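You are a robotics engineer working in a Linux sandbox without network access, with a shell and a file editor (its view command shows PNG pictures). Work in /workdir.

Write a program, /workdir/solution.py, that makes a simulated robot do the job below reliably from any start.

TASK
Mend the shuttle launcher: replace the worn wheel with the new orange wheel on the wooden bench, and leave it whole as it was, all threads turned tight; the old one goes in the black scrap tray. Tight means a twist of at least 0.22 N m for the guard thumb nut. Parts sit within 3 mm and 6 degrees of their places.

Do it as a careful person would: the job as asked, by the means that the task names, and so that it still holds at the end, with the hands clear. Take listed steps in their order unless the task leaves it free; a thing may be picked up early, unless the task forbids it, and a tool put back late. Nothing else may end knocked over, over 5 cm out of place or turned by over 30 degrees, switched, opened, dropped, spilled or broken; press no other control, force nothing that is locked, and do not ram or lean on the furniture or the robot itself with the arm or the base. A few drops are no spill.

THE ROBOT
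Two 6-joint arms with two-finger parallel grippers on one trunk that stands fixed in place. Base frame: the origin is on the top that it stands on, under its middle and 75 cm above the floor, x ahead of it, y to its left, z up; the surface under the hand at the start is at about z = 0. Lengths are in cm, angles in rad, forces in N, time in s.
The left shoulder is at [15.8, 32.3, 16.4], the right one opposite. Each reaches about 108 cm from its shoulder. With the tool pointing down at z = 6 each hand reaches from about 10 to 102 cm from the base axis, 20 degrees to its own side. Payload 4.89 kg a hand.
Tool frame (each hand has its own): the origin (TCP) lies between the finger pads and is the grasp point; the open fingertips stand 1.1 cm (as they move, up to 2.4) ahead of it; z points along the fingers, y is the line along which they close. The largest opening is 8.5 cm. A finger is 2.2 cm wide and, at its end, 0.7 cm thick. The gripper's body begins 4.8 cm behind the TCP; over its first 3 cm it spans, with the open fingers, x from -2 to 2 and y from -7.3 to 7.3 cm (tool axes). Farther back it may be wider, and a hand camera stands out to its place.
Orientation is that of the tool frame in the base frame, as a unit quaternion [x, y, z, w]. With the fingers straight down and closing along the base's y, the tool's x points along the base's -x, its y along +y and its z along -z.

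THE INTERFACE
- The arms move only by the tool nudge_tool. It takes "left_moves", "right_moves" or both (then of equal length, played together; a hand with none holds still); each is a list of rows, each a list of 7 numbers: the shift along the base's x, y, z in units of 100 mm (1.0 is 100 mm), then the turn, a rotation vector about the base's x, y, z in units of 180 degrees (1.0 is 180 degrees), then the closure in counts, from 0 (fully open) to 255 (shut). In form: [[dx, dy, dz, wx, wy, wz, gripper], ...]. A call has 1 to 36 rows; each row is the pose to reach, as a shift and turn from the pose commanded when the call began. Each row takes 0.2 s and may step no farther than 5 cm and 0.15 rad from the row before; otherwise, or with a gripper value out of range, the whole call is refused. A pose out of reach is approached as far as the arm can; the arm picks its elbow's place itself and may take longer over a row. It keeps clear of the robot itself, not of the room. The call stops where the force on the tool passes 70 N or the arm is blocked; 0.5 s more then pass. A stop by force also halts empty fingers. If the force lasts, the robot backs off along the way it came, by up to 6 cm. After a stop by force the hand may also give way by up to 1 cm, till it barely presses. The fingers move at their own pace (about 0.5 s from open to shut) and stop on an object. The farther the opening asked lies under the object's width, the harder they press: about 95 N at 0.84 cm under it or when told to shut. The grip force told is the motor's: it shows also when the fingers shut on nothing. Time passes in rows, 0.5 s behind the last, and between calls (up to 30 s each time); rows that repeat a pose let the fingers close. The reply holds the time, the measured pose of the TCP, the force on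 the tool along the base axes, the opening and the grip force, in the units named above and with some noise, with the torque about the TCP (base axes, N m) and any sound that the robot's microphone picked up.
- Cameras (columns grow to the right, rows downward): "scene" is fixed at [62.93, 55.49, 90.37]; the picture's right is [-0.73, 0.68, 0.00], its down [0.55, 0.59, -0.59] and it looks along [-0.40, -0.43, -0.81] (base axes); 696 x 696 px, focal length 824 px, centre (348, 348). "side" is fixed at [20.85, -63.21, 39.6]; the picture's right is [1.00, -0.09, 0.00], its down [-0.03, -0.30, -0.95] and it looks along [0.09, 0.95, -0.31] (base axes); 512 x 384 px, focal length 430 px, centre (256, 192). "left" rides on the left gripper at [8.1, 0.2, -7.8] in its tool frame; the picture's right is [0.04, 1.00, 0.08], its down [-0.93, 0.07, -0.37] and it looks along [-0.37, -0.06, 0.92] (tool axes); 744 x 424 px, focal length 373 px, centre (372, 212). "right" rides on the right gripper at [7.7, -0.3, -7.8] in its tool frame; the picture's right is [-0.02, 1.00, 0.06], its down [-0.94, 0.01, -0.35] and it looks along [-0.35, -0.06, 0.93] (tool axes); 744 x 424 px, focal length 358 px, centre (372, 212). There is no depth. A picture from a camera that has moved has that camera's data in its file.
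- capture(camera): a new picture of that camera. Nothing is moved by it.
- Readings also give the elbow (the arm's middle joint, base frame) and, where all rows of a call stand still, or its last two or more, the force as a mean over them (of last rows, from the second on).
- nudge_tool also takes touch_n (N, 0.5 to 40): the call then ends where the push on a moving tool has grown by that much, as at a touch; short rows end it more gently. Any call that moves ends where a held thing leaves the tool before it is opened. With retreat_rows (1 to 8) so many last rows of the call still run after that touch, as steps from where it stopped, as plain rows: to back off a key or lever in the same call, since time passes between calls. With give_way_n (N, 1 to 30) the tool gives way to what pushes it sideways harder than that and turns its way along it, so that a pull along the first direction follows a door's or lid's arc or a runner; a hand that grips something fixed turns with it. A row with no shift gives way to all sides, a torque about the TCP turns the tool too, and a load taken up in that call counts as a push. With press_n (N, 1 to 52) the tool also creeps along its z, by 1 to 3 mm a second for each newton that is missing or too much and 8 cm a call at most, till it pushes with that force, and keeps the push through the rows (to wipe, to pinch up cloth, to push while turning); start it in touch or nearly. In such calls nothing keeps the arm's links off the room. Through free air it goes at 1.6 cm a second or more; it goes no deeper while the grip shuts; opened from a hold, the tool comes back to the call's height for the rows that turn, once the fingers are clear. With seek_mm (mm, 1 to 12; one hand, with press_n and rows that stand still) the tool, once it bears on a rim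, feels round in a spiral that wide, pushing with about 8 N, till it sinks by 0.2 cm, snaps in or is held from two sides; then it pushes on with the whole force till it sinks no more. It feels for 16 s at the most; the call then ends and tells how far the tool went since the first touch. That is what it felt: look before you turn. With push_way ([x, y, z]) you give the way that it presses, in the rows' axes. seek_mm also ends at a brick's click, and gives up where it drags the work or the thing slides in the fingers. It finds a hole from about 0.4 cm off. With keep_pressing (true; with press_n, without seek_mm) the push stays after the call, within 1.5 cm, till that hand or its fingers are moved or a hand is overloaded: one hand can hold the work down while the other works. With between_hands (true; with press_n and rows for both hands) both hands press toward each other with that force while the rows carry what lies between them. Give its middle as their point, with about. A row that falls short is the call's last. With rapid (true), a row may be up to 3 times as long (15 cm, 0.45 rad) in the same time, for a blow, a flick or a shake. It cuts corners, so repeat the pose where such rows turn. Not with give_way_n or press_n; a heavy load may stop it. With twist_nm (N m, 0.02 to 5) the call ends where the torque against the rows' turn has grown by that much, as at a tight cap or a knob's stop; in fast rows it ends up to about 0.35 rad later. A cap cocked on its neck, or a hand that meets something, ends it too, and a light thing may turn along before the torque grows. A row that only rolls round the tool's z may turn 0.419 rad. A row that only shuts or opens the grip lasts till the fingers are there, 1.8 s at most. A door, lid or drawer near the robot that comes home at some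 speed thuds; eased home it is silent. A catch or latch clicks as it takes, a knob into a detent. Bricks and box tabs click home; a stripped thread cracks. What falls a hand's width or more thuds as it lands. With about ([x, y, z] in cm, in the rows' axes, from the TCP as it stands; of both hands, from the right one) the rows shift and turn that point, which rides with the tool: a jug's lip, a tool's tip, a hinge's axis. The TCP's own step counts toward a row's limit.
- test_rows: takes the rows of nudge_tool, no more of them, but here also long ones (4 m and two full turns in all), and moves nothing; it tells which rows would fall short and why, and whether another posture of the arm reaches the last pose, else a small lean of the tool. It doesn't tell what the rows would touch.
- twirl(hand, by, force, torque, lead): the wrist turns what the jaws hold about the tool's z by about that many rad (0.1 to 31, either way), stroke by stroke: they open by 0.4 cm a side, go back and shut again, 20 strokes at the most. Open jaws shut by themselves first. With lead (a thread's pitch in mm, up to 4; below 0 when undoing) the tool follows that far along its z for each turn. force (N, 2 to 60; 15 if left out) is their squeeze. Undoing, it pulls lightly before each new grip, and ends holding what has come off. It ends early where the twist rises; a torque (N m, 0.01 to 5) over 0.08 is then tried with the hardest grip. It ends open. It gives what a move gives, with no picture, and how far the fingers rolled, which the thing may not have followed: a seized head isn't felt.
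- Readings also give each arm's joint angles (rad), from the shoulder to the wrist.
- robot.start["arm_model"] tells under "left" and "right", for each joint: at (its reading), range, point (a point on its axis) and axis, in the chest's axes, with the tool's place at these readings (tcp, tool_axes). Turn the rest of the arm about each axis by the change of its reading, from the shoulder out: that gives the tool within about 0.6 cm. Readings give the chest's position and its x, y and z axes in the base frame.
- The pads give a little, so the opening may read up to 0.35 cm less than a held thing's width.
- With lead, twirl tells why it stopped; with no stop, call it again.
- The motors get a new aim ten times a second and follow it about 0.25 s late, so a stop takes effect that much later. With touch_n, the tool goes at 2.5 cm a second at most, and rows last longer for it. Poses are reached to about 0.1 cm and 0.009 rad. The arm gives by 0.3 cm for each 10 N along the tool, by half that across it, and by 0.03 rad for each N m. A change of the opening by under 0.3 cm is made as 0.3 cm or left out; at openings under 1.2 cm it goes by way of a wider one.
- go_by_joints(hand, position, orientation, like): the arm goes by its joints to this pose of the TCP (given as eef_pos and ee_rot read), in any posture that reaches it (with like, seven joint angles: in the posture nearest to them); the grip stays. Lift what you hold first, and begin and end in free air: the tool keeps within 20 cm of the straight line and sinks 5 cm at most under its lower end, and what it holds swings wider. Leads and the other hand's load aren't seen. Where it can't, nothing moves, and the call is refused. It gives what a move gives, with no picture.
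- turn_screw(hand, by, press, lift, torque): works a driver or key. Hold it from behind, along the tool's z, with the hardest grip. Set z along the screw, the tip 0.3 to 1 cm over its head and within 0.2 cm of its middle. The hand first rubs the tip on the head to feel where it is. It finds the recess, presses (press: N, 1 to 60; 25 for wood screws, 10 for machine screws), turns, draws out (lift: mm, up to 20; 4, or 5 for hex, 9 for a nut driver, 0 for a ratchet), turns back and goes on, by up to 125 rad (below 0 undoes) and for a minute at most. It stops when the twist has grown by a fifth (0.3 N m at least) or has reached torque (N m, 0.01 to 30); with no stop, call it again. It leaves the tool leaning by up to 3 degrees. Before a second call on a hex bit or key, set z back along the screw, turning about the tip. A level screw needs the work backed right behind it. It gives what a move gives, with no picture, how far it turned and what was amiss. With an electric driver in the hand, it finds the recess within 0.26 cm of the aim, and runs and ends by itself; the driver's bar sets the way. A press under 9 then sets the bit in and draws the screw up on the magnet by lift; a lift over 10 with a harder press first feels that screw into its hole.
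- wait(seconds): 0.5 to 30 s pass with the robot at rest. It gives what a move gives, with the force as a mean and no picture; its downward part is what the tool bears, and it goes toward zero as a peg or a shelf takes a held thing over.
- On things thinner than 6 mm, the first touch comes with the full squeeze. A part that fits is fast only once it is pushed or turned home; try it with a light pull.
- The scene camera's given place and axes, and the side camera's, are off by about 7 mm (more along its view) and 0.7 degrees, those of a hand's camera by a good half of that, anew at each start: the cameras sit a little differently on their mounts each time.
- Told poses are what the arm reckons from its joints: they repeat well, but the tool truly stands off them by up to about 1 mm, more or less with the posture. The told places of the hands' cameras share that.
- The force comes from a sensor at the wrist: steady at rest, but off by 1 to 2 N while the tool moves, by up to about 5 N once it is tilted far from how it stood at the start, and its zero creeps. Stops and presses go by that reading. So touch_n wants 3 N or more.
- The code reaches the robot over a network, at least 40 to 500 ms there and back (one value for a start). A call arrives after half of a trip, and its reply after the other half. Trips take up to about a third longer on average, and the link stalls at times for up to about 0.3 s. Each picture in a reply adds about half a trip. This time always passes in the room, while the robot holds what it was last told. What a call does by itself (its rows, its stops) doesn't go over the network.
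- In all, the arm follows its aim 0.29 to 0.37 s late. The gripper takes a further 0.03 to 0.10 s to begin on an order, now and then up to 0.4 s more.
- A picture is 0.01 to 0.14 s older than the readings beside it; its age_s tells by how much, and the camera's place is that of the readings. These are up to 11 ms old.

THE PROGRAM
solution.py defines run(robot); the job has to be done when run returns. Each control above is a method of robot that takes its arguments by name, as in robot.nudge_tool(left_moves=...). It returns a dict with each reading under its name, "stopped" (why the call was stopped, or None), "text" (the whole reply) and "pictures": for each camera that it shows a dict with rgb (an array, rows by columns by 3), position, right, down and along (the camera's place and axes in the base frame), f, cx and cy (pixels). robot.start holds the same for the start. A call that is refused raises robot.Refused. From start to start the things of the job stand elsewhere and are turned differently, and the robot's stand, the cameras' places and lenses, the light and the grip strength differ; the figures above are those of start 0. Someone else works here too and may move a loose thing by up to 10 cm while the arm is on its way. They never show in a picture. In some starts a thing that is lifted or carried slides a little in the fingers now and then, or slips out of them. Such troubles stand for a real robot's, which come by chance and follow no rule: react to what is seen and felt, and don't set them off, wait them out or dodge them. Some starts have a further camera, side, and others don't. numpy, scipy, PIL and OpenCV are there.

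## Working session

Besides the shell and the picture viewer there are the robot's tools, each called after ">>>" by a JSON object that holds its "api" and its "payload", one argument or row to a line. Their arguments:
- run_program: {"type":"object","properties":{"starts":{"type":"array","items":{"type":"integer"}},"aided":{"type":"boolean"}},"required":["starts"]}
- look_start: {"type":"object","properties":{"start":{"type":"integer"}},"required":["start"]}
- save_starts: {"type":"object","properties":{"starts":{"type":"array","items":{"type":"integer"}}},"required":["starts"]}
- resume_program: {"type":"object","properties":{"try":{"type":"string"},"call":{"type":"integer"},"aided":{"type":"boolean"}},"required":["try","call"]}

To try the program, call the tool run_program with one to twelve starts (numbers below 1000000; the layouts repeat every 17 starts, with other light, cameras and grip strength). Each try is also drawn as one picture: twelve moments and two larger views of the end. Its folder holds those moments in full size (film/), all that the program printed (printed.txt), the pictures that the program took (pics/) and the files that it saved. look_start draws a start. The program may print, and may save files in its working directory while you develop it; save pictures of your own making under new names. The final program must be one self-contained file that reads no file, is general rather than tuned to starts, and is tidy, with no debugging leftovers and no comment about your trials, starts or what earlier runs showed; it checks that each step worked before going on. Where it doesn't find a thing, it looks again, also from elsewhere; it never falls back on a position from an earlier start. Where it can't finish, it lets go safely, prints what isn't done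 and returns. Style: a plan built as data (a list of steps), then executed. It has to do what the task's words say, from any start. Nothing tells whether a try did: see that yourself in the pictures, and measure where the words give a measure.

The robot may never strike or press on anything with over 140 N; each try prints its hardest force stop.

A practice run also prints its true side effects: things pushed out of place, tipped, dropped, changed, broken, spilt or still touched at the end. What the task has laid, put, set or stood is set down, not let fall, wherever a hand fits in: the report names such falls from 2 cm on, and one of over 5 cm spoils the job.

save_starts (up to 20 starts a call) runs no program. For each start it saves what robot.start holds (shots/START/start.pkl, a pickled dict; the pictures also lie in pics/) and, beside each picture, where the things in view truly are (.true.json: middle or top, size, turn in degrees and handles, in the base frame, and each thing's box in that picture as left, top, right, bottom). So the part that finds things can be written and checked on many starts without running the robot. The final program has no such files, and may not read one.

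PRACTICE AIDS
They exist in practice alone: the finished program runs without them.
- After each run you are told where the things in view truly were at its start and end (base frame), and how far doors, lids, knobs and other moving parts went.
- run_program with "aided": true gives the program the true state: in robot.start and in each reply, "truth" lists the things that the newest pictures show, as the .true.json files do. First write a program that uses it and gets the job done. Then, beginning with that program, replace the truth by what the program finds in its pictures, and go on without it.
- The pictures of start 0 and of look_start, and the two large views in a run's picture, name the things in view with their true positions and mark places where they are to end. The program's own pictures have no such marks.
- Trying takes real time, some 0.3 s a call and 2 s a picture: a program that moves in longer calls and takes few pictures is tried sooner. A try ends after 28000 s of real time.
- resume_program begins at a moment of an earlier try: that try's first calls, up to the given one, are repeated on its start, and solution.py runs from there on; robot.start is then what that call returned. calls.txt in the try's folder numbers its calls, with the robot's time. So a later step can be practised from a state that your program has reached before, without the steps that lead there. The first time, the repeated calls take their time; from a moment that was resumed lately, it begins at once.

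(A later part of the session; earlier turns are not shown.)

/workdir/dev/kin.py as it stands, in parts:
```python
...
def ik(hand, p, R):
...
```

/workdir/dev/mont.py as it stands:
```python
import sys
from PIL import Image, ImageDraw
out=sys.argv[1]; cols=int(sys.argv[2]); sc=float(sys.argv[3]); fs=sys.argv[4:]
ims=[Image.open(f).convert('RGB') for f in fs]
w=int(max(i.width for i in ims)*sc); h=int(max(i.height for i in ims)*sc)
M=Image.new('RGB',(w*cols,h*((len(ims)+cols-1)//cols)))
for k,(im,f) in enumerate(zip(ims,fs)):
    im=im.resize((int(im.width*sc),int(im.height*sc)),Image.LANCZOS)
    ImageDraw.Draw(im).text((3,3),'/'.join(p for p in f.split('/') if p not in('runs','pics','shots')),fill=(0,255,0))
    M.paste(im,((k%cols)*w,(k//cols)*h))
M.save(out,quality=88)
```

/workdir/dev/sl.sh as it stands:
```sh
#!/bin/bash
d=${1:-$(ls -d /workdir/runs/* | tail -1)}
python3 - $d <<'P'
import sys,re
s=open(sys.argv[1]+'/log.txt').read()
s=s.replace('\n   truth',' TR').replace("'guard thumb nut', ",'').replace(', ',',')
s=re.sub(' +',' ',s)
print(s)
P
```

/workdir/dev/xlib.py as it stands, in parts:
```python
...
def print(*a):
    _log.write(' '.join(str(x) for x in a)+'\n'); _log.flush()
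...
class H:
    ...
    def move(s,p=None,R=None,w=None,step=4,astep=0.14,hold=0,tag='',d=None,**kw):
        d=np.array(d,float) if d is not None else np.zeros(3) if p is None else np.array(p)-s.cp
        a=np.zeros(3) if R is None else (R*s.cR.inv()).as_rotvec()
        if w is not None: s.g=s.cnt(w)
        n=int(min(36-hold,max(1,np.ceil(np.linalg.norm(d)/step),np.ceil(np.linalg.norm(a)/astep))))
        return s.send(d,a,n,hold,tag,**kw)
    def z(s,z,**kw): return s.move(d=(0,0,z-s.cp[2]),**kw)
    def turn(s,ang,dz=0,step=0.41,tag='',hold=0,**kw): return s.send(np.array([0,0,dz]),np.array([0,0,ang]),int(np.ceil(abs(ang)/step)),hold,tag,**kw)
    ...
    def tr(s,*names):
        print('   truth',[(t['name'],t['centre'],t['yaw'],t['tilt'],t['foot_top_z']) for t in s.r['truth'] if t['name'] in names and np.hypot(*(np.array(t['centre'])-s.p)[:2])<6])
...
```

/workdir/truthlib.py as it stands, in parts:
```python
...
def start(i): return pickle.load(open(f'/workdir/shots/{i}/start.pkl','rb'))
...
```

```bash
cd /workdir; python3 dev/an.py | cut -c1-170 | awk '{print}' | head -50; cat > dev/x1.py <<'E'
def run(robot):
    h=H(robot,'right'); N='guard thumb nut'
    h.move(w=0,tag='full'); h.move(hold=2,tag='h'); h.tr(N)
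    for k in range(14): h.turn(-0.08,hold=1,tag='t'); h.tr(N)
    h.move(w=4,tag='open'); h.tr(N); h.z(20); h.tr(N)
E
cat dev/xlib.py dev/kin.py dev/x1.py > solution.py
```

```text
Counter({('left', "the arm would meet the robot's body"): 543, ('right', None): 403, ('left', None): 378, ('right', 'the arm would meet the other arm'): 294, ('right', 'j
('left', 'the other arm', ('elbow', 'o_cam')) 6 [1.1 1.2 1.4 1.6 2. ] min ok 0.6
('left', 'the other arm', ('elbow', 'o_f1')) 2 [1.9 2.2 2.4 2.7 2.9] min ok 3.0
('left', 'the other arm', ('elbow', 'o_knuckle')) 1 [2. 2. 2. 2. 2.] min ok 2.4
('left', 'the other arm', ('w2', 'o_knuckle')) 1 [0.6 0.6 0.6 0.6 0.6] min ok 0.6
('left', "the robot's body", ('cam', 'housing')) 91 [-0.9  0.6  0.9  1.4  3.2] min ok -0.5
('left', "the robot's body", ('elbow', 'o_cam')) 6 [0.6 2.3 2.6 3.1 3.3] min ok 0.6
('left', "the robot's body", ('elbow', 'pole')) 99 [-0.5  0.3  0.8  1.4  3.7] min ok 0.1
('left', "the robot's body", ('f1', 'housing')) 63 [-0.1  1.1  1.8  2.2  3.1] min ok 0.7
('left', "the robot's body", ('f2', 'base')) 2 [0.3 1.3 2.3 3.2 4.2] min ok 0.9
('left', "the robot's body", ('f2', 'housing')) 57 [-0.5  1.1  1.7  2.1  3.1] min ok 0.1
('left', "the robot's body", ('knuckle', 'base')) 3 [1.5 1.8 2.1 2.2 2.4] min ok 1.9
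('left', "the robot's body", ('knuckle', 'housing')) 108 [0.1 1.7 2.2 2.8 4.2] min ok 0.8
('left', "the robot's body", ('palm', 'housing')) 1 [4.5 4.5 4.5 4.5 4.5] min ok 3.8
('left', "the robot's body", ('upper', 'pole')) 1 [1.9 1.9 1.9 1.9 1.9] min ok 2.5
('left', "the robot's body", ('w1', 'base')) 63 [3.1 3.3 3.4 3.5 3.7] min ok 3.4
('left', "the robot's body", ('w2', 'upper')) 3 [3.3 3.3 3.3 3.4 3.5] min ok 3.6
('right', 'the other arm', ('cam', 'o_base')) 10 [-0.1  0.4  0.5  1.2  1.7] min ok 0.2
('right', 'the other arm', ('cam', 'o_housing')) 40 [-0.6  0.5  0.9  1.4  2.7] min ok -0.1
('right', 'the other arm', ('cam', 'o_upper')) 9 [-1.5  0.7  0.9  1.5  1.9] min ok -0.9
('right', 'the other arm', ('f1', 'o_base')) 7 [-0.7  1.1  1.4  1.7  2. ] min ok -0.3
('right', 'the other arm', ('f1', 'o_housing')) 36 [0.2 0.8 1.5 2.  3.8] min ok 0.2
('right', 'the other arm', ('f2', 'o_base')) 4 [0.3 0.5 1.3 2.2 3.2] min ok 0.7
('right', 'the other arm', ('f2', 'o_housing')) 21 [-0.4  1.   1.3  1.8  2.3] min ok -0.0
('right', 'the other arm', ('knuckle', 'o_base')) 16 [0.2 0.6 1.5 1.9 2.6] min ok 0.6
('right', 'the other arm', ('knuckle', 'o_housing')) 53 [-0.2  1.2  1.8  2.1  3.5] min ok 0.1
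('right', 'the other arm', ('knuckle', 'o_upper')) 2 [1.  1.1 1.3 1.4 1.5] min ok 1.5
('right', 'the other arm', ('palm', 'o_base')) 3 [3.6 3.6 3.6 3.6 3.7] min ok 2.4
('right', 'the other arm', ('palm', 'o_housing')) 18 [2.3 3.  3.4 3.8 4.1] min ok 1.7
('right', 'the other arm', ('w2', 'plate')) 1 [2.4 2.4 2.4 2.4 2.4] min ok 2.4
('right', 'the other arm', ('w2', 'pole')) 1 [1.1 1.1 1.1 1.1 1.1] min ok -0.2
('right', 'the other arm', ('w3', 'o_housing')) 2 [1.7 1.8 1.9 2.1 2.2] min ok 1.5
('right', 'the other arm', ('w3', 'o_upper')) 3 [-0.5 -0.5 -0.5  0.3  1.2] min ok -0.1
('right', "the robot's body", ('cam', 'foot')) 1 [-0.4 -0.4 -0.4 -0.4 -0.4] min ok -0.3
('right', "the robot's body", ('cam', 'o_base')) 2 [1.9 2.5 3.1 3.7 4.3] min ok 0.2
('right', "the robot's body", ('cam', 'o_housing')) 2 [2.1 2.2 2.2 2.3 2.4] min ok -0.1
('right', "the robot's body", ('cam', 'plate')) 2 [-3.6 -3.  -2.3 -1.7 -1. ] min ok -3.6
('right', "the robot's body", ('cam', 'pole')) 10 [-1.8 -1.1 -1.  -0.9 -0.2] min ok -1.3
('right', "the robot's body", ('elbow', 'pole')) 1 [3.3 3.3 3.3 3.3 3.3] min ok 0.1
('right', "the robot's body", ('f1', 'foot')) 1 [-0.8 -0.8 -0.8 -0.8 -0.8] min ok -2.2
('right', "the robot's body", ('f1', 'plate')) 7 [-4.  -3.2 -2.8 -0.7  0.4] min ok -3.9
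('right', "the robot's body", ('f1', 'pole')) 4 [0.1 0.3 0.4 0.4 0.5] min ok -0.0
('right', "the robot's body", ('f2', 'housing')) 1 [2.1 2.1 2.1 2.1 2.1] min ok 0.1
('right', "the robot's body", ('f2', 'o_base')) 1 [4. 4. 4. 4. 4.] min ok 0.7
('right', "the robot's body", ('f2', 'plate')) 7 [-3.8 -2.4 -1.9 -0.2  0.7] min ok -3.9
('right', "the robot's body", ('f2', 'pole')) 1 [-1.9 -1.9 -1.9 -1.9 -1.9] min ok -1.5
('right', "the robot's body", ('knuckle', 'o_base')) 3 [2.2 2.3 2.3 2.5 2.7] min ok 0.6
('right', "the robot's body", ('knuckle', 'o_housing')) 2 [1.3 1.6 1.9 2.2 2.6] min ok 0.1
('right', "the robot's body", ('knuckle', 'plate')) 8 [-2.9 -2.6 -2.2 -0.7 -0.3] min ok -2.8
('right', "the robot's body", ('knuckle', 'pole')) 3 [-0.8 -0.8 -0.7 -0.7 -0.7] min ok -0.6
```

>>> {"api": "resume_program", "payload": {
  "try": "008_start0",
  "call": 155,
  "aided": true
}}

```text
start 0: the program ran to its end; ended at 439 s after 18 calls; force stops 0; side effects: none; picture: runs/015_start0/film.png
truly, at the start (base frame, cm): wheel guard middle [27.6, 12.0, 11.6], turned -92.0 degrees; orange wheel middle [21.5, -10.5, 1.8], turned 129.0 degrees; wheel flange middle [27.9, 17.8, 7.4], turned -92.0 degrees; orange wheel middle [27.4, 6.2, 5.1], turned -92.0 degrees; wheel flange middle [27.4, 6.2, 7.4], turned -92.0 degrees; guard thumb nut middle [28.2, 25.8, 11.7], turned -92.0 degrees; guard thumb nut middle [27.1, -1.8, 11.7], turned -92.0 degrees; worn wheel middle [27.9, 17.8, 5.1], turned -92.0 degrees; black scrap tray top [26.1, 37.2, 0.4], turned -90.0 degrees; leaflet middle [60.3, 20.2, 12.5], turned -79.0 degrees; light switch rocker middle [78.5, 60.1, 44.3], turned to 7.0 degrees (shut -7.0, open 7.0); scrap tray middle [26.1,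 37.2, 1.4], turned -90.0 degrees; thread spool middle [28.1, -23.6, 2.6], turned 106.0 degrees; spool cap middle [35.5, -26.4, 0.8], turned 80.0 degrees
truly, at the end (base frame, cm): wheel guard middle [27.6, 12.0, 11.6], turned -92.0 degrees; orange wheel middle [21.5, -10.5, 1.8], turned 129.0 degrees; wheel flange middle [27.9, 17.8, 7.4], turned -92.0 degrees; orange wheel middle [27.4, 6.2, 5.1], turned -92.0 degrees; wheel flange middle [27.4, 6.2, 7.4], turned -92.0 degrees; guard thumb nut middle [28.2, 25.8, 11.7], turned -92.0 degrees; guard thumb nut middle [27.1, -1.8, 11.7], turned -69.0 degrees; worn wheel middle [27.9, 17.8, 5.1], turned -92.0 degrees; black scrap tray top [26.1, 37.2, 0.4], turned -90.0 degrees; thread spool middle [28.1, -23.6, 2.6], turned 106.0 degrees; spool cap middle [35.5, -26.4, 0.8], turned 80.0 degrees; bronze ring middle [31.8, -33.2, 0.4], turned 81.0 degrees; hand wheel middle [43.6, -31.1, 1.5], turned 93.0 degrees; spool seat middle [23.2, -36.8, 0.5], turned 58.0 degrees; light switch rocker middle [78.5, 60.1, 44.3], turned to 7.0 degrees (shut -7.0, open 7.0); leaflet middle [60.3, 20.2, 12.5], turned -79.0 degrees
truly, parts that move: light switch rocker turns from -7 (shut) to 7 (open) degrees: 7 at the start, 7 to 7 on the way, 7 at the end
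```

```bash
cd /workdir; bash dev/sl.sh | cut -c1-220
```

```text
full t=418.8/113 p=[27.13 -1.76 13.66] q6=-1.368 F=[0.21 0.13 1.78] T=[-0.13,-0.2,0.31] w=3.04 gf=90.2 
h t=420.1/115 p=[27.13 -1.76 13.65] q6=-1.368 F=[0.6 0.32 1.83] T=[0.34,-0.52,0.17] w=3.04 gf=90.0 TR [([27.1,-1.8,11.7],-31.0,0,[10.9,12.5])]
t t=421.1/117 p=[27.13 -1.76 13.64] q6=-1.304 F=[-2.3 -2.9 4.1] T=[-0.02,-0.24,0.55] w=3.04 gf=90.6 TR [([27.1,-1.8,11.7],-35.0,0,[10.9,12.5])]
t t=422.1/119 p=[27.14 -1.76 13.63] q6=-1.227 F=[4.4 3. 0.6] T=[-0.08,0.37,0.49] w=3.04 gf=90.4 TR [([27.1,-1.8,11.7],-39.0,0,[10.9,12.5])]
t t=423.2/121 p=[27.14 -1.75 13.62] q6=-1.145 F=[4.1 2.3 0.2] T=[-0.04,0.37,0.56] w=3.04 gf=90.1 TR [([27.1,-1.8,11.7],-43.0,0,[10.9,12.5])]
t t=424.2/123 p=[27.14 -1.75 13.61] q6=-1.07 F=[3.6 1.7 0.1] T=[-0.15,0.6,0.69] w=3.04 gf=90.2 TR [([27.1,-1.8,11.7],-47.0,0,[10.9,12.5])]
t t=425.3/125 p=[27.14 -1.77 13.6 ] q6=-0.991 F=[-1.1 -1.2 -0.1] T=[-0.22,-0.03,0.96] w=3.04 gf=89.7 TR [([27.1,-1.8,11.7],-51.0,0,[10.9,12.5])]
t t=426.4/127 p=[27.13 -1.74 13.58] q6=-0.906 F=[2.1 0.7 0.3] T=[-0.02,0.12,0.83] w=3.04 gf=89.8 TR [([27.1,-1.8,11.7],-52.0,0,[10.9,12.5])]
t t=428.2/130 p=[27.14 -1.73 13.55] q6=-0.812 F=[4.2 3.4 0.1] T=[-0.1,0.63,0.32] w=3.04 gf=87.7 TR [([27.1,-1.8,11.7],-53.0,0,[10.9,12.5])]
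t t=429.3/132 p=[27.13 -1.76 13.53] q6=-0.742 F=[ 2.6 1.3 -4.7] T=[0.0,0.11,0.42] w=2.99 gf=85.9 TR [([27.1,-1.8,11.7],-53.0,0,[10.9,12.5])]
t t=430.3/133 p=[27.13 -1.78 13.53] q6=-0.66 F=[ 0.6 -1. -3. ] T=[0.08,-0.13,0.5] w=2.97 gf=82.9 TR [([27.1,-1.8,11.7],-54.0,0,[10.9,12.5])]
t t=431.4/135 p=[27.13 -1.78 13.53] q6=-0.59 F=[ 3.4 1.2 -5.4] T=[-0.25,0.16,0.7] w=2.97 gf=82.5 TR [([27.1,-1.8,11.7],-55.0,0,[10.9,12.5])]
t t=432.4/137 p=[27.13 -1.78 13.52] q6=-0.511 F=[ 1.5 -0.8 -2. ] T=[0.17,0.74,0.62] w=2.99 gf=82.9 TR [([27.1,-1.8,11.7],-58.0,0,[10.9,12.5])]
t t=433.5/139 p=[27.13 -1.78 13.52] q6=-0.435 F=[ 2.7 -1.3 -2.8] T=[0.29,0.67,0.66] w=2.99 gf=83.8 TR [([27.1,-1.8,11.7],-62.0,0,[10.9,12.5])]
t t=434.6/141 p=[27.13 -1.78 13.52] q6=-0.353 F=[ 2.5 -1.3 -2.9] T=[0.24,0.6,0.7] w=2.99 gf=84.0 TR [([27.1,-1.8,11.7],-65.0,0,[10.9,12.5])]
t t=435.6/142 p=[27.13 -1.78 13.52] q6=-0.279 F=[ 0. 0.2 -3.8] T=[-0.39,-0.5,1.09] w=2.99 gf=85.4 TR [([27.1,-1.8,11.7],-68.0,0,[10.9,12.5])]
open t=437.7/144 p=[27.13 -1.8 13.7 ] q6=-0.241 F=[ 0.48 0.2 -2.62] T=[-0.07,0.02,0.0] w=4.05 gf=0.4 TR [([27.1,-1.8,11.7],-69.0,0,[10.9,12.5])] TR [([27.1,-1.8,11.7],-69.0,0,[10.9,12.5])]
```

```bash
cd /workdir; mkdir -p src; cat > src/a_head.py <<'E'
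"""Mend the shuttle launcher: swap its worn wheel for the new one and close it up again.

Lengths are in cm, angles in rad, forces in N.  A hand's pose is five numbers: x and y of the
upright line that the fingers pinch, the height of the lowest fingertip corner, the yaw, and
the tilt about the line along which the fingers close.
"""
import itertools
from dataclasses import dataclass

import cv2
import numpy as np
from scipy import ndimage
from scipy.optimize import least_squares
from scipy.spatial.transform import Rotation

UP = np.array([0.0, 0.0, 1.0])


class Trouble(Exception):
    """A step did not work out; it may be tried again."""


def unit(v):
    return v / np.linalg.norm(v, axis=-1, keepdims=True)


def dot(a, b):
    return (a * b).sum(-1)


def heading(angle):
    return np.stack([np.cos(angle), np.sin(angle), np.zeros_like(angle)], -1)


def wrap(angle):
    return (angle + np.pi) % (2 * np.pi) - np.pi


E
cat > src/b_arm.py <<'E'
# ---------------------------------------------------------------- the arms' geometry

SIDE = {"right": 1.0, "left": -1.0}
UPPER_ARM, FOREARM, WRIST_ASIDE, WRIST_AHEAD, TOOL_LENGTH = 42.5, 39.2, 13.4, 10.0, 24.2
FINGERTIP, FINGER_HALF_WIDTH, FULL_OPENING = 2.35, 1.1, 8.5
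JOINT_RANGE = np.array([[-2.9, 2.9], [-1.6, 1.9], [0.3, 2.8], [-1.1, 4.7], [0.35, 2.8], [-2.98, 2.98]])

# Capsules of an arm: base, shoulder, upper arm, elbow, forearm, three wrists, palm, knuckles,
# two fingers, camera.  The berth is what the controller keeps between them and the robot.
LINK_RADIUS = np.array([6, 6, 5, 5.5, 3.8, 4.5, 4.5, 4.2, 5.2, 2, 1.2, 1.2, 2.2])
LINK_BERTH = np.array([0, 0, 2.5, 2.5, 2.0, 3.2, 3.2, 2.4, 2.8, 3.3, 2.8, 2.8, 2.2])
OWN_PAIRS = np.array([(4, 0), (4, 1)] + [(a, b) for a in range(5, 13) for b in range(5 if a > 7 else 3)]).T


def capsule(start, end, radius):
    return np.concatenate([start, end, [radius]])


TRUNK = np.array([capsule((0, 0, 11), (-19, 0, 79), 2), capsule((0, 0, 0), (0, 0, 6), 5),
                  capsule((-9, 0, 11), (4.5, 0, 11), 3)])


def gaps(a, b):
    """Distance between the surfaces of capsules (start, end, radius)."""
    da, db, r = a[..., 3:6] - a[..., :3], b[..., 3:6] - b[..., :3], a[..., :3] - b[..., :3]
    aa, bb, ab, ar, br = dot(da, da) + 1e-9, dot(db, db) + 1e-9, dot(da, db), dot(da, r), dot(db, r)
    s = np.clip((ab * br - ar * bb) / (aa * bb - ab * ab + 1e-9), 0, 1)
    t = np.clip((ab * s + br) / bb, 0, 1)
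    s = np.clip((ab * t - ar) / aa, 0, 1)
    return np.linalg.norm(r + s[..., None] * da - t[..., None] * db, axis=-1) - a[..., 6] - b[..., 6]


def tool_frames(poses):
    """TCP and tool axes (as columns) of poses."""
    poses = np.asarray(poses, float)
    side = -heading(poses[..., 3])
    sin, cos = np.sin(poses[..., 4:]), np.cos(poses[..., 4:])
    x, z = side * cos + UP * sin, side * sin - UP * cos
    tcp = poses[..., :3] - side * sin + UP * (FINGERTIP * cos + FINGER_HALF_WIDTH * abs(sin))
    return tcp, np.stack([x, np.cross(z, x), z], -1)


def postures(name, poses):
    """For each pose: whether the arm reaches it, its joint angles and its capsules."""
    s = SIDE[name]
    tcp, axes = tool_frames(poses)
    x, y, z = np.moveaxis(axes, -1, 0)
    shoulder = np.array([6, -42 * s, 16.4]) + 0 * tcp
    wrist3 = tcp - TOOL_LENGTH * z
    d = wrist3 - shoulder
    span = np.hypot(d[:, 0], d[:, 1])
    pan = np.arctan2(d[:, 1], d[:, 0]) - s * np.arcsin(WRIST_ASIDE / np.maximum(span, WRIST_ASIDE))
    out, aside = heading(pan), s * heading(pan + np.pi / 2)
    pitch = np.arctan2(-dot(z, out), -z[:, 2])
    ahead = np.cos(pitch)[:, None] * out - np.sin(pitch)[:, None] * UP
    wrist2 = wrist3 - WRIST_AHEAD * ahead
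    wrist1 = wrist2 - WRIST_ASIDE * aside
    r, h = dot(wrist1 - shoulder, out), (wrist1 - shoulder)[:, 2]
    bend = np.arccos(np.clip((r * r + h * h - UPPER_ARM ** 2 - FOREARM ** 2) / (2 * UPPER_ARM * FOREARM), -1, 1))
    lean = np.arctan2(r, h) - np.arctan2(FOREARM * np.sin(bend), UPPER_ARM + FOREARM * np.cos(bend))
    roll = np.arctan2(-s * dot(x, np.cross(z, ahead)), -dot(x, ahead))
    joints = np.stack([s * pan, lean, bend, lean + bend - pitch, np.arccos(dot(z, aside)), roll], -1)
    reached = ((joints > JOINT_RANGE[:, 0]) & (joints < JOINT_RANGE[:, 1])).all(-1)
    reached &= (span > WRIST_ASIDE + 2) & (abs(roll - s * (pan - poses[:, 3])) < np.pi)
    upper = np.sin(lean)[:, None] * out + np.cos(lean)[:, None] * UP
    elbow = shoulder + UPPER_ARM * upper
    ends = [(shoulder - 10 * UP, shoulder + 2 * UP), (shoulder + 3.8 * aside, shoulder + 15.8 * aside),
            (shoulder + 13.8 * aside, shoulder + 13.8 * aside + 40 * upper),
            (elbow + 2.7 * aside, elbow + 14.7 * aside), (elbow + 0.7 * aside, wrist1 + 0.7 * aside),
            (wrist1 - 1.3 * aside, wrist2), (wrist2 - ahead, wrist3 + ahead), (wrist3 - 2 * z, wrist3 + 6 * z),
            (wrist3 + 6 * z, tcp - 11.5 * z), (tcp - 6.3 * z - 5.3 * y, tcp - 6.3 * z + 5.3 * y),
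            (tcp - 6 * z + 5.3 * y, tcp + 4.6 * y), (tcp - 6 * z - 5.3 * y, tcp - 4.6 * y),
            (tcp - 12 * z + 3 * x, tcp - 9 * z + 8.4 * x)]
    links = np.stack([np.column_stack([a, b, np.full(len(tcp), radius)])
                      for (a, b), radius in zip(ends, LINK_RADIUS)], 1)
    return reached, joints, links


def line(start, goal, step=4.0, turn=0.14):
    """Poses along the straight way from start to goal, without the start."""
    d = goal - start
    count = int(max(1, np.ceil(np.linalg.norm(d[:3]) / step), np.ceil(np.linalg.norm(d[3:]) / turn)))
    return start + d * np.arange(1, count + 1)[:, None] / count


def at_height(pose, z):
    return np.array([pose[0], pose[1], z, pose[3], pose[4]])


E
cat > dev/t1.py <<'E'
import sys; sys.path[:0]=['/workdir','/workdir/dev']
exec(open('src/a_head.py').read()+open('src/b_arm.py').read())
import kin, truthlib as T
np.set_printoptions(precision=2,suppress=True,linewidth=200)
for name,P in (('right',[[26,30,34,-1.57,0.6],[26,-5,34,3.14,0.5],[30,-25,40,0,0]]),('left',[[30,50,34,1.0,0.3],[-7.4,25.8,64,-1.57,0]])):
    P=np.array(P,float); ok,q,l=postures(name,P); t,R=tool_frames(P)
    for k in range(len(P)): print(ok[k],q[k],kin.ik(name,t[k],R[k]))
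for i in range(17):
    s=T.start(i); n=T.get(i,'guard thumb nut'); 
    print(i,s['left_eef_pos'],np.array(s['left_joint angles'])[[0,1,3,4,5,6]],s['right_eef_pos'],np.array(s['right_ee_rot']),[(t['centre'],t['size'],t['yaw']) for t in T.get(i,'leaflet')])
E
python3 dev/t1.py
```

```text
True [1.02 0.29 1.42 2.24 1.27 2.67] [1.02 0.29 1.42 2.24 1.27 2.67]
True [ 1.   -0.32  1.93  1.9   1.99 -2.2 ] [ 1.   -0.32  1.93  1.9   1.99 -2.2 ]
True [ 0.14 -0.51  1.74  1.23  1.57  0.14] [ 0.14 -0.51  1.74  1.23  1.57  0.14]
True [-0.91 -0.47  1.83  1.06  1.54  0.08] [-0.91 -0.47  1.83  1.06  1.54  0.08]
True [ 1.57 -0.32  0.85  0.53  1.57  0.  ] [ 1.57 -0.32  0.85  0.53  1.57  0.  ]
0 [39.26, 56.31, 35.46] [-0.79 -0.37  1.84  1.47  1.57 -0.79] [38.81, 1.97, 34.72] [0. 1. 0. 0.] [([60.3, 20.2, 12.5], [39.5, 18.1, 25.0], -79.0)]
1 [38.62, 49.44, 40.03] [-0.64 -0.43  1.76  1.34  1.57 -0.64] [38.83, 0.49, 37.69] [0. 1. 0. 0.] [([56.2, 32.6, 12.9], [42.7, 19.6, 27.0], -74.0)]
2 [25.04, 64.39, 46.78] [ 2.75 -1.2   1.28  0.09  1.57  2.75] [38.85, 2.13, 36.31] [ 0.  1. -0.  0.] []
3 [39.88, 45.03, 40.58] [-0.5  -0.41  1.74  1.33  1.57 -0.5 ] [38.57, 4.81, 34.48] [ 0.  1.  0. -0.] []
4 [34.94, 90.06, 32.76] [-1.27  0.13  1.49  1.61  1.57 -1.27] [38.3, 6.34, 33.11] [0. 1. 0. 0.] []
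5 [14.35, 66.09, 34.71] [ 2.46 -1.46  1.73  0.27  1.57  2.46] [38.54, 4.75, 36.31] [0. 1. 0. 0.] [([49.4, 32.6, 12.2], [39.0, 17.9, 24.6], -83.0)]
6 [38.45, 53.05, 37.52] [-0.73 -0.41  1.82  1.41  1.57 -0.73] [56.09, 0.01, 30.65] [0. 1. 0. 0.] [([51.7, 10.8, 13.8], [44.9, 20.6, 28.3], -85.0)]
7 [20.69, 92.44, 35.49] [-1.55  0.04  1.51  1.55  1.57 -1.55] [38.48, 5.35, 34.52] [0. 1. 0. 0.] []
8 [40.93, 50.36, 38.68] [-0.62 -0.37  1.77  1.4   1.57 -0.61] [38.84, 0.4, 35.5] [ 0.  1.  0. -0.] [([59.8, 31.9, 12.2], [39.1, 17.9, 24.7], -95.0)]
9 [33.56, 45.01, 36.33] [-0.61 -0.6   1.94  1.34  1.57 -0.61] [38.81, 0.13, 36.93] [0. 1. 0. 0.] [([54.5, 39.5, 12.9], [42.5, 19.5, 26.8], -98.0)]
10 [37.45, 51.89, 34.5] [-0.72 -0.46  1.92  1.46  1.57 -0.72] [47.41, 2.88, 38.85] [ 0.  1.  0. -0.] [([54.5, 27.8, 12.0], [40.6, 18.6, 25.6], -90.0)]
11 [26.93, 39.09, 35.64] [-0.55 -0.8   2.01  1.21  1.57 -0.55] [46.64, 8.91, 34.87] [ 0.  1.  0. -0.] [([47.9, 34.3, 11.6], [39.5, 18.1, 25.0], -110.0)]
12 [21.1, 32.64, 30.5] [-0.3  -0.96  2.17  1.21  1.57 -0.29] [38.55, 4.74, 33.51] [0. 1. 0. 0.] [([46.0, 16.0, 12.3], [39.7, 18.2, 25.1], -96.0)]
13 [45.52, 57.76, 32.35] [-0.7  -0.21  1.82  1.61  1.57 -0.7 ] [47.35, 3.32, 29.87] [0. 1. 0. 0.] [([52.2, 26.8, 12.7], [41.5, 19.0, 26.2], -99.0), ([61.0, -27.0, 12.7], [41.5, 19.0, 26.2], -99.0)]
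14 [33.97, 44.64, 32.81] [-0.59 -0.6   2.03  1.43  1.57 -0.59] [46.82, 7.79, 36.38] [0. 1. 0. 0.] [([47.0, 34.7, 13.0], [42.6, 19.5, 26.9], -72.0)]
15 [15.96, 80.06, 38.53] [-1.66 -0.28  1.71  1.43  1.57 -1.66] [46.78, 8.04, 34.71] [0. 1. 0. 0.] [([52.1, 24.7, 12.5], [41.1, 18.9, 26.0], -107.0)]
16 [38.53, 53.48, 34.49] [-0.74 -0.42  1.9   1.48  1.57 -0.74] [47.33, 3.75, 40.18] [-0.  1.  0.  0.] [([52.4, 13.0, 13.6], [44.5, 20.4, 28.1], -80.0)]
```

```bash
cd /workdir; cat > src/c_hand.py <<'E'
# ---------------------------------------------------------------- moving a hand

MOST_ROWS = 36
REST_POSE = {"right": np.array([30, -28, 38, 0, 0.0]), "left": np.array([-7.4, 26, 64, -np.pi / 2, 0])}
NOTHING = np.zeros((0, 7))


class Hand:
    """One arm: where it is, what it holds, and how it gets somewhere without meeting anything."""

    def __init__(self, job, name):
        self.job, self.name = job, name
        self.opening = FULL_OPENING
        self.load = None
        self.mount = None
        self.other = None
        self.take_measured()

    def reading(self, key):
        return np.array(self.job.readings[f"{self.name}_{key}"], float)

    @property
    def force(self):
        steady = f"{self.name}_mean force" in self.job.readings
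        return self.reading("mean force" if steady else "contact_force")

    def take_measured(self):
        """Take the measured pose for the commanded one."""
        tcp, turn = self.reading("eef_pos"), Rotation.from_quat(self.reading("ee_rot"))
        axes, joints = turn.as_matrix(), self.reading("joint angles")
        near = SIDE[self.name] * (joints[0] - joints[-1])
        yaw = near + wrap(np.arctan2(-axes[0, 1], axes[1, 1]) - near)
        self.aim = tcp, turn
        self.pose = np.array([0, 0, 0, yaw, np.arcsin(axes[2, 0])])
        self.pose[:3] = tcp - tool_frames(self.pose)[0]

    def play(self, poses, openings=None, bound=False, **options):
        """Run through poses, a row each.  A bound hand is one that something holds off its aim."""
        poses = np.array(poses, float)
        openings = np.broadcast_to(self.opening if openings is None else openings, len(poses))
        tcp, axes = tool_frames(poses)
        turns = Rotation.from_matrix(axes)
        rows = np.column_stack([(tcp - self.aim[0]) / 10, (turns * self.aim[1].inv()).as_rotvec() / np.pi,
                                255 * np.clip(1 - openings / FULL_OPENING, 0, 1)])
        reply = self.job.hear(self.job.robot.nudge_tool(**{f"{self.name}_moves": rows.tolist()}, **options))
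        self.opening = float(openings[-1])
        self.aim, self.pose = (tcp[-1], turns[-1]), poses[-1]
        if reply["stopped"] or not bound:
            self.take_measured()
        return reply

    def clearance(self, poses, load=None, other_pose=None):
        """The room left round the arm and its load at each pose; minus infinity if out of reach."""
        poses = np.array(poses, float)
        reached, _, links = postures(self.name, poses)
        room = np.full(len(poses), -np.inf)
        links = links[reached]
        other = postures(self.other.name, np.array([self.other.pose if other_pose is None else other_pose]))[2][0]
        body, things = np.vstack([other, TRUNK]), self.job.obstacles()
        moving = links[:, 1:, None]
        least = [(gaps(links[:, OWN_PAIRS[0]], links[:, OWN_PAIRS[1]]) - LINK_BERTH[OWN_PAIRS[0]]).min(1),
                 (gaps(moving, body).min(2) - LINK_BERTH[1:]).min(1),
                 gaps(moving, things).min((1, 2), initial=99) - 0.8]
        if load:
            swept = load.capsules(poses[reached])[:, None]
            least.append(gaps(swept, np.vstack([body, self.job.tall_things])).min(1) - 1.5)
            least.append(gaps(swept, links[:, :3]).min(1) - 1.5)
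        room[reached] = np.min(least, 0)
        return room

    def route(self, goal):
        """Corners of a clear way to the goal: straight if it can be, else by the shortest detour found."""
        enough = min(0.0, self.clearance([self.pose, goal], self.load).min() - 0.3)

        def clear(a, b):
            return self.clearance(line(a, b, 2.0, 0.1), self.load).min() >= max(enough, -2.0)

        def length(way):
            return np.linalg.norm(np.diff(way, axis=0) * [1, 1, 1, 10, 20], axis=1).sum()

        if clear(self.pose, goal):
            return [goal]
        chance = np.random.default_rng(0)
        floor = min(self.pose[2], goal[2])
        for corners, tries in ((1, 300), (2, 1500)):
            shares = np.sort(chance.random((tries, corners, 1)), 1)
            spread = chance.random((tries, 1, 1)) * [18, 18, 15, 1.5, 0.5]
            vias = self.pose + shares * (goal - self.pose) + spread * chance.normal(size=(tries, corners, 5))
            vias[..., 2] = floor + abs(vias[..., 2] - floor)
            vias[..., 4] = np.clip(vias[..., 4], -0.8, 0.8)
            for way in sorted(([self.pose, *via, goal] for via in vias), key=length):
                if self.clearance(way[1:-1], self.load).min() > 0 and all(map(clear, way, way[1:])):
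                    return way[1:]
        raise Trouble(f"the {self.name} hand has no clear way")

    def travel(self, goal):
        """Go through free air to the goal."""
        corners = [self.pose] + self.route(np.array(goal, float))
        poses = np.vstack([line(a, b) for a, b in zip(corners, corners[1:])])
        for rows in np.array_split(poses, -(-len(poses) // MOST_ROWS)):
            reply = self.play(rows)
            if np.linalg.norm((self.pose - rows[-1]) * [1, 1, 1, 10, 10]) > 0.8:
                raise Trouble(f"the {self.name} hand fell short ({reply['stopped']})")


E
cat > dev/x2.py <<'E'
SURVEY = {"right": [(28, -8, 34, 0, 15), (28, 30, 34, 0, 20), (28, 30, 34, -80, 35), (28, 18, 34, 90, 5), (26, 22, 34, 180, 35), (26, 0, 34, 180, 10)],
          "left": [(34, 50, 34, -90, 30), (34, 40, 34, 0, 15), (34, 58, 34, 0, 25), (34, 45, 34, 90, 10), (36, 52, 34, 170, 15)]}
class Job:
    def __init__(s,robot):
        s.robot=robot; s.readings=robot.start; s.tall_things=NOTHING
        s.left,s.right=Hand(s,'left'),Hand(s,'right'); s.left.other,s.right.other=s.right,s.left
    def obstacles(s): return NOTHING
    def hear(s,r): s.readings=r; return r
def run(robot):
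    j=Job(robot)
    rows=[[0,0,0.4*k,0,0,0,0] for k in (1,2)]
    j.hear(robot.nudge_tool(left_moves=rows,right_moves=rows))
    tcp,axes=tool_frames(REST_POSE['left']); q=postures('left',REST_POSE['left'][None])[1][0]
    j.hear(robot.go_by_joints(hand='left',position=tcp.tolist(),orientation=Rotation.from_matrix(axes).as_quat().tolist(),like=np.insert(q,2,0).tolist()))
    print(j.readings['clock'],j.readings['left_joint angles'],j.readings['stopped'])
    j.left.take_measured(); j.right.take_measured()
    for h in (j.right,j.left):
        for p in SURVEY[h.name]:
            h.travel(np.r_[p[:3],np.radians(p[3:])]); robot.capture(camera=h.name)
        h.travel(REST_POSE[h.name])
E
cat src/a_head.py src/b_arm.py src/c_hand.py dev/x2.py > solution.py
cat > dev/fake.py <<'E'
import sys; sys.path[:0]=['/workdir','/workdir/dev']
import numpy as np, kin, truthlib as T
from scipy.spatial.transform import Rotation as Rot
class Fake:
    class Refused(Exception): pass
    def __init__(s,i): s.start=T.start(i); s.r={k:v for k,v in s.start.items() if k!='pictures'}; s.r['stopped']=None; s.n=0
    def set(s,h,p,R):
        s.r[h+'_eef_pos']=list(p); s.r[h+'_ee_rot']=list(R.as_quat()); q=kin.ik(h,np.array(p),R.as_matrix()); s.r[h+'_joint angles']=list(np.insert(q,2,0))
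    def nudge_tool(s,left_moves=None,right_moves=None,**kw):
        for h,m in (('left',left_moves),('right',right_moves)):
            if m is None: continue
            m=np.array(m,float); assert len(m)<=36
            M=np.vstack([np.zeros(7),m]); assert np.linalg.norm(np.diff(M[:,:3],axis=0),axis=1).max()<=0.5
            s.set(h,s.r[h+'_eef_pos']+m[-1,:3]*10,Rot.from_rotvec(m[-1,3:6]*np.pi)*Rot.from_quat(s.r[h+'_ee_rot']))
            s.r['clock']+=0.5+0.2*len(m)
        s.n+=1
        return dict(s.r)
    def go_by_joints(s,hand,position,orientation,like): s.set(hand,position,Rot.from_quat(orientation)); return dict(s.r)
    def capture(s,camera): return {}
if __name__=='__main__':
    import solution,time
    for i in (0,5,6):
        f=Fake(i); t=time.time(); solution.run(f); print(f.n,f.r['clock'],time.time()-t)
E
python3 dev/fake.py | cut -c1-200
```

```text
1.8 [np.float64(1.5707963267948966), np.float64(-0.32744738334444157), np.float64(0.0), np.float64(0.853084328013227), np.float64(0.5256369446687854), np.float64(1.5707963267948966), np.float64(-6.123Traceback (most recent call last):
  File "/workdir/dev/fake.py", line 23, in <module>
    f=Fake(i); t=time.time(); solution.run(f); print(f.n,f.r['clock'],time.time()-t)
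                              ~~~~~~~~~~~~^^^
  File "/workdir/solution.py", line 251, in run
    h.travel(np.r_[p[:3],np.radians(p[3:])]); robot.capture(camera=h.name)
    ~~~~~~~~^^^^^^^^^^^^^^^^^^^^^^^^^^^^^^^^
  File "/workdir/solution.py", line 225, in travel
    corners = [self.pose] + self.route(np.array(goal, float))
                            ~~~~~~~~~~^^^^^^^^^^^^^^^^^^^^^^^
  File "/workdir/solution.py", line 221, in route
    raise Trouble(f"the {self.name} hand has no clear way")
solution.Trouble: the right hand has no clear way
```

```bash
cd /workdir; cat > dev/t2.py <<'E'
import sys; sys.path[:0]=['/workdir','/workdir/dev']
from solution import *
from fake import Fake
np.set_printoptions(precision=2,suppress=True,linewidth=200)
N='base housing upper elbow fore w1 w2 w3 palm knuckle f1 f2 cam pole foot plate'.split()
def why(h,p):
    ok,q,l=postures(h.name,p[None]); l=l[0]
    o=postures(h.other.name,h.other.pose[None])[2][0]
    a=gaps(l[OWN_PAIRS[0]],l[OWN_PAIRS[1]])-LINK_BERTH[OWN_PAIRS[0]]; k=a.argmin()
    b=gaps(l[1:,None],np.vstack([o,TRUNK]))-LINK_BERTH[1:,None]; i,m=np.unravel_index(b.argmin(),b.shape)
    return ok[0],q[0],N[OWN_PAIRS[0][k]],N[OWN_PAIRS[1][k]],round(a[k],1),N[i+1],N[m],round(b.min(),1)
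if __name__=='__main__':
  j=Job(Fake(0)); 
  for h in (j.right,j.left):
    h.other.pose=REST_POSE[h.other.name]
    for p in SURVEY[h.name]: print(p,*why(h,np.r_[p[:3],np.radians(p[3:])]))
    print(*why(h,REST_POSE[h.name]))
E
python3 dev/t2.py
```

```text
(28, -8, 34, 0, 15) True [ 0.57 -0.15  1.63  1.25  1.43  0.55] palm fore 6.0 housing foot 19.6
(28, 30, 34, 0, 20) False [1.   0.84 0.29 0.94 1.28 0.97] palm fore 6.7 upper pole 10.8
(28, 30, 34, -80, 35) True [0.95 0.32 1.37 2.15 1.15 2.45] palm fore 7.2 elbow pole 16.5
(28, 18, 34, 90, 5) True [ 1.03  0.38  1.05  1.36  1.62 -0.54] palm fore 5.2 elbow pole 14.9
(26, 22, 34, 180, 35) True [ 1.27  0.33  1.29  1.83  2.15 -1.93] palm fore 2.8 w3 f1 8.3
(26, 0, 34, 180, 10) True [ 0.91 -0.15  1.7   1.66  1.71 -2.24] palm fore 4.8 w2 pole 19.0
True [ 0.02 -0.57  1.82  1.25  1.57  0.02] palm fore 5.4 housing foot 17.7
(34, 50, 34, -90, 30) True [-0.33 -0.59  2.06  1.65  2.06 -1.95] palm fore 3.2 elbow pole 10.4
(34, 40, 34, 0, 15) True [-0.34 -0.4   1.79  1.15  1.66 -0.33] palm fore 5.1 elbow pole 13.9
(34, 58, 34, 0, 25) True [-0.72 -0.21  1.68  1.13  1.85 -0.67] palm fore 4.2 elbow pole 23.0
(34, 45, 34, 90, 10) True [-0.74 -0.56  1.89  1.22  1.44  0.82] palm fore 6.0 elbow pole 9.2
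(36, 52, 34, 170, 15) True [-0.98 -0.65  2.    1.46  1.33  2.  ] palm fore 6.5 elbow pole 8.3
True [ 1.57 -0.33  0.85  0.53  1.57  0.  ] palm fore 5.4 palm pole 18.2
```

```bash
cd /workdir; sed -i 's/(28, 30, 34, 0, 20)/(28, 27, 34, 0, 15)/' dev/x2.py; sed -i "/print(j.readings\['clock'\]/d" dev/x2.py; cat src/a_head.py src/b_arm.py src/c_hand.py dev/x2.py > solution.py; python3 dev/fake.py | cut -c1-200
```

```text
14 43.5 0.2525196075439453
14 43.5 0.2546384334564209
14 44.1 0.24033474922180176
```

>>> {"api": "run_program", "payload": {
  "starts": [102,107,113,115],
  "aided": true
}}

```text
start 102: the program ran to its end; ended at 50 s after 26 calls; force stops 0; side effects: none; picture: runs/016_start102/film.png
truly, at the start (base frame, cm): wheel guard middle [27.6, 12.0, 11.6], turned -92.0 degrees; orange wheel middle [21.5, -10.5, 1.8], turned 129.0 degrees; wheel flange middle [27.9, 17.8, 7.4], turned -92.0 degrees; orange wheel middle [27.4, 6.2, 5.1], turned -92.0 degrees; wheel flange middle [27.4, 6.2, 7.4], turned -92.0 degrees; spindle cap middle [27.9, 17.8, 8.7], turned -92.0 degrees; guard thumb nut middle [28.2, 25.8, 11.7], turned -92.0 degrees; spindle cap middle [27.4, 6.2, 8.7], turned -92.0 degrees; guard thumb nut middle [27.1, -1.8, 11.7], turned -92.0 degrees; worn wheel middle [27.9, 17.8, 5.1], turned -92.0 degrees; black scrap tray top [26.1, 37.2, 0.4], turned -90.0 degrees; leaflet middle [60.3, 20.2, 12.5], turned -79.0 degrees; thread spool middle [28.1, -23.6, 2.6], turned 106.0 degrees; spool cap middle [35.4, -26.4, 0.8], turned 80.0 degrees; scrap tray middle [26.1, 37.2, 1.4], turned -90.0 degrees
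truly, at the end (base frame, cm): wheel guard middle [27.6, 12.0, 11.6], turned -92.0 degrees; orange wheel middle [21.5, -10.5, 1.8], turned 129.0 degrees; wheel flange middle [27.9, 17.8, 7.4], turned -92.0 degrees; orange wheel middle [27.4, 6.2, 5.1], turned -92.0 degrees; wheel flange middle [27.4, 6.2, 7.4], turned -92.0 degrees; spindle cap middle [27.9, 17.8, 8.7], turned -92.0 degrees; guard thumb nut middle [28.2, 25.8, 11.7], turned -92.0 degrees; spindle cap middle [27.4, 6.2, 8.7], turned -92.0 degrees; guard thumb nut middle [27.1, -1.8, 11.7], turned -92.0 degrees; worn wheel middle [27.9, 17.8, 5.1], turned -92.0 degrees; black scrap tray top [26.1, 37.2, 0.4], turned -90.0 degrees; thread spool middle [28.1, -23.6, 2.6], turned 106.0 degrees; spool cap middle [35.4, -26.4, 0.8], turned 80.0 degrees; bronze ring middle [31.8, -33.2, 0.4], turned 81.0 degrees; spool seat middle [23.2, -36.8, 0.5], turned 58.0 degrees; hand wheel middle [43.5, -31.1, 1.5], turned 93.0 degrees

start 107: the program crashed; ended at 40 s after 22 calls; force stops 0; side effects: launcher guard is still touched; picture: runs/016_start107/film.png
truly, at the start (base frame, cm): wheel guard middle [23.8, 38.2, 10.8], turned -93.0 degrees; orange wheel middle [9.2, 17.2, 1.6], turned 147.0 degrees; wheel flange middle [24.1, 43.7, 6.8], turned -93.0 degrees; orange wheel middle [23.5, 32.7, 4.7], turned -93.0 degrees; wheel flange middle [23.5, 32.7, 6.8], turned -93.0 degrees; spindle cap middle [24.1, 43.7, 8.1], turned -93.0 degrees; guard thumb nut middle [24.5, 51.3, 11.0], turned -93.0 degrees; spindle cap middle [23.5, 32.7, 8.1], turned -93.0 degrees; guard thumb nut middle [23.1, 25.1, 11.0], turned -93.0 degrees; worn wheel middle [24.1, 43.7, 4.7], turned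 -93.0 degrees; black scrap tray top [23.5, 65.1, 0.2], turned -75.0 degrees; leaflet middle [49.4, 32.6, 12.2], turned -82.0 degrees; hand wheel middle [37.5, -2.0, 1.4], turned 65.0 degrees; spool cap middle [29.6, 0.8, 0.6], turned 110.0 degrees; cork chuck middle [40.1, -20.4, 1.2], turned 39.0 degrees; spool seat middle [20.5, -11.5, 0.4], turned 68.0 degrees
truly, at the end (base frame, cm): wheel guard middle [23.8, 38.2, 10.8], turned -93.0 degrees; orange wheel middle [9.2, 17.2, 1.6], turned 147.0 degrees; wheel flange middle [24.1, 43.7, 6.8], turned -93.0 degrees; orange wheel middle [23.5, 32.7, 4.7], turned -93.0 degrees; wheel flange middle [23.5, 32.7, 6.8], turned -93.0 degrees; spindle cap middle [24.1, 43.7, 8.1], turned -93.0 degrees; guard thumb nut middle [24.5, 51.3, 11.0], turned -93.0 degrees; spindle cap middle [23.5, 32.7, 8.1], turned -93.0 degrees; guard thumb nut middle [23.1, 25.1, 11.0], turned -93.0 degrees; worn wheel middle [24.1, 43.7, 4.7], turned -93.0 degrees; black scrap tray top [23.5, 65.1, 0.2], turned -75.0 degrees; scrap tray middle [23.5, 65.1, 1.2], turned -75.0 degrees; leaflet middle [49.4, 32.6, 12.2], turned -82.0 degrees; leaflet middle [53.5, -26.9, 12.2], turned -109.0 degrees; cork chuck middle [40.1, -20.4, 1.2], turned 39.0 degrees; bronze ring middle [27.3, -12.7, 0.2], turned 126.0 degrees
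Traceback (most recent call last):
  File "solution.py", line 250, in run
    h.travel(np.r_[p[:3],np.radians(p[3:])]); robot.capture(camera=h.name)
    ~~~~~~~~^^^^^^^^^^^^^^^^^^^^^^^^^^^^^^^^
  File "solution.py", line 230, in travel
    raise Trouble(f"the {self.name} hand fell short ({reply['stopped']})")
<run_path>.Trouble: the left hand fell short (stopped in row 4 (left hand): the arm was blocked (upper arm on something outside); the commanded pose is now the measured one)

start 113: the program crashed; ended at 37 s after 20 calls; force stops 0; side effects: launcher guard is still touched; picture: runs/016_start113/film.png
truly, at the start (base frame, cm): wheel guard middle [23.3, 38.8, 10.8], turned -92.0 degrees; orange wheel middle [23.6, 44.6, 4.3], turned -92.0 degrees; wheel flange middle [23.6, 44.6, 6.5], turned -92.0 degrees; orange wheel middle [21.5, 11.6, 0.9], turned -68.0 degrees; wheel flange middle [23.1, 32.9, 6.5], turned -92.0 degrees; guard thumb nut middle [23.9, 52.8, 11.0], turned -92.0 degrees; guard thumb nut middle [22.7, 24.8, 11.0], turned -92.0 degrees; worn wheel middle [23.1, 32.9, 4.3], turned -92.0 degrees; black scrap tray top [22.8, 64.9, -0.6], turned -89.0 degrees; leaflet middle [47.9, 34.3, 11.6], turned -110.0 degrees; spool cap middle [30.7, 0.8, -0.2], turned 63.0 degrees; hand wheel middle [38.5, -8.1, 0.6], turned 126.0 degrees; thread spool middle [21.0, 1.8, 1.9], turned 87.0 degrees; bronze ring middle [27.1, -7.4, -0.5], turned 91.0 degrees
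truly, at the end (base frame, cm): wheel guard middle [23.3, 38.8, 10.8], turned -92.0 degrees; orange wheel middle [23.6, 44.6, 4.3], turned -92.0 degrees; wheel flange middle [23.6, 44.6, 6.5], turned -92.0 degrees; orange wheel middle [21.5, 11.6, 0.9], turned -68.0 degrees; wheel flange middle [23.1, 32.9, 6.5], turned -92.0 degrees; guard thumb nut middle [23.9, 52.8, 11.0], turned -92.0 degrees; guard thumb nut middle [22.7, 24.8, 11.0], turned -92.0 degrees; worn wheel middle [23.1, 32.9, 4.3], turned -92.0 degrees; black scrap tray top [22.8, 64.9, -0.6], turned -89.0 degrees; leaflet middle [47.9, 34.3, 11.6], turned -110.0 degrees; leaflet middle [51.8, -32.4, 11.6], turned -97.0 degrees; scrap tray middle [22.8, 64.9, 0.4], turned -89.0 degrees; cork chuck middle [38.0, -23.9, 0.5], turned 136.0 degrees
Traceback (most recent call last):
  File "solution.py", line 250, in run
    h.travel(np.r_[p[:3],np.radians(p[3:])]); robot.capture(camera=h.name)
    ~~~~~~~~^^^^^^^^^^^^^^^^^^^^^^^^^^^^^^^^
  File "solution.py", line 230, in travel
    raise Trouble(f"the {self.name} hand fell short ({reply['stopped']})")
<run_path>.Trouble: the left hand fell short (stopped in row 5 (left hand): the arm was blocked (upper arm on something outside); the commanded pose is now the measured one)

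start 115: the program crashed; ended at 43 s after 24 calls; force stops 0; side effects: launcher guard is still touched; picture: runs/016_start115/film.png
truly, at the start (base frame, cm): wheel guard middle [24.3, 33.9, 10.2], turned -86.0 degrees; orange wheel middle [19.8, 9.6, 1.3], turned 115.0 degrees; wheel flange middle [24.0, 39.2, 6.4], turned -86.0 degrees; orange wheel middle [24.7, 28.5, 4.3], turned -86.0 degrees; wheel flange middle [24.7, 28.5, 6.4], turned -86.0 degrees; guard thumb nut middle [23.5, 46.5, 10.3], turned -86.0 degrees; guard thumb nut middle [25.2, 21.2, 10.3], turned -86.0 degrees; worn wheel middle [24.0, 39.2, 4.3], turned -86.0 degrees; black scrap tray top [24.8, 58.4, 0.0], turned -98.0 degrees; leaflet middle [52.2, 26.8, 12.7], turned -99.0 degrees; hand wheel middle [43.2, -11.8, 1.1], turned 82.0 degrees; leaflet middle [61.0, -27.0, 12.7], turned -99.0 degrees; spool cap middle [36.8, -6.4, 0.3], turned 136.0 degrees; cork chuck middle [45.7, -19.6, 0.8], turned 106.0 degrees; thread spool middle [29.2, -6.7, 2.4], turned 123.0 degrees; bronze ring middle [35.2, -16.3, 0.0], turned 136.0 degrees
truly, at the end (base frame, cm): wheel guard middle [24.4, 33.9, 10.2], turned -86.0 degrees; orange wheel middle [19.8, 9.6, 1.3], turned 115.0 degrees; wheel flange middle [24.0, 39.2, 6.4], turned -86.0 degrees; orange wheel middle [24.7, 28.5, 4.3], turned -86.0 degrees; guard thumb nut middle [23.5, 46.5, 10.3], turned -86.0 degrees; guard thumb nut middle [25.2, 21.2, 10.3], turned -86.0 degrees; worn wheel middle [24.0, 39.2, 4.3], turned -86.0 degrees; black scrap tray top [24.8, 58.4, 0.0], turned -98.0 degrees; scrap tray middle [24.8, 58.4, 0.9], turned -98.0 degrees; leaflet middle [52.2, 26.8, 12.7], turned -99.0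 degrees; bronze ring middle [35.2, -16.3, 0.0], turned 136.0 degrees; spool seat middle [28.0, -13.7, 0.1], turned 64.0 degrees; thread spool middle [29.2, -6.7, 2.4], turned 123.0 degrees; cork chuck middle [45.7, -19.6, 0.8], turned 106.0 degrees; leaflet middle [61.0, -27.0, 12.7], turned -99.0 degrees
Traceback (most recent call last):
  File "solution.py", line 250, in run
    h.travel(np.r_[p[:3],np.radians(p[3:])]); robot.capture(camera=h.name)
    ~~~~~~~~^^^^^^^^^^^^^^^^^^^^^^^^^^^^^^^^
  File "solution.py", line 230, in travel
    raise Trouble(f"the {self.name} hand fell short ({reply['stopped']})")
<run_path>.Trouble: the left hand fell short (stopped in row 7 (left hand): the arm was blocked (upper arm on something outside); the commanded pose is now the measured one)
```

```bash
cd /workdir; ls runs | tail -4; ls runs/$(ls runs | tail -1)/pics
```

```text
016_start102
016_start107
016_start113
016_start115
000_left.json
000_left.png
000_right.json
000_right.png
000_scene.json
000_scene.png
000_side.json
000_side.png
005_right.json
005_right.png
007_right.json
007_right.png
010_right.json
010_right.png
013_right.json
013_right.png
015_right.json
015_right.png
018_right.json
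018_right.png
022_left.json
022_left.png
025_left.json
025_left.png
027_left.json
027_left.png
030_left.json
030_left.png
```

```bash
cd /workdir; ls runs/016_start113/film; tail -3 runs/016_start113/calls.txt; python3 dev/mont.py v/a.jpg 3 0.62 runs/016_start113/pics/0{05,07,10,13,15,18}_right.png runs/016_start113/pics/02*_left.png $(ls runs/016_start107/pics/*_left.png | tail -1)
```

```text
00_0s.png
01_6s.png
02_6s.png
03_12s.png
04_18s.png
05_18s.png
06_23s.png
07_23s.png
08_28s.png
09_36s.png
10_36s.png
11_37s.png
18 35.5 s nudge_tool
19 35.6 s capture
20 37.4 s nudge_tool
```

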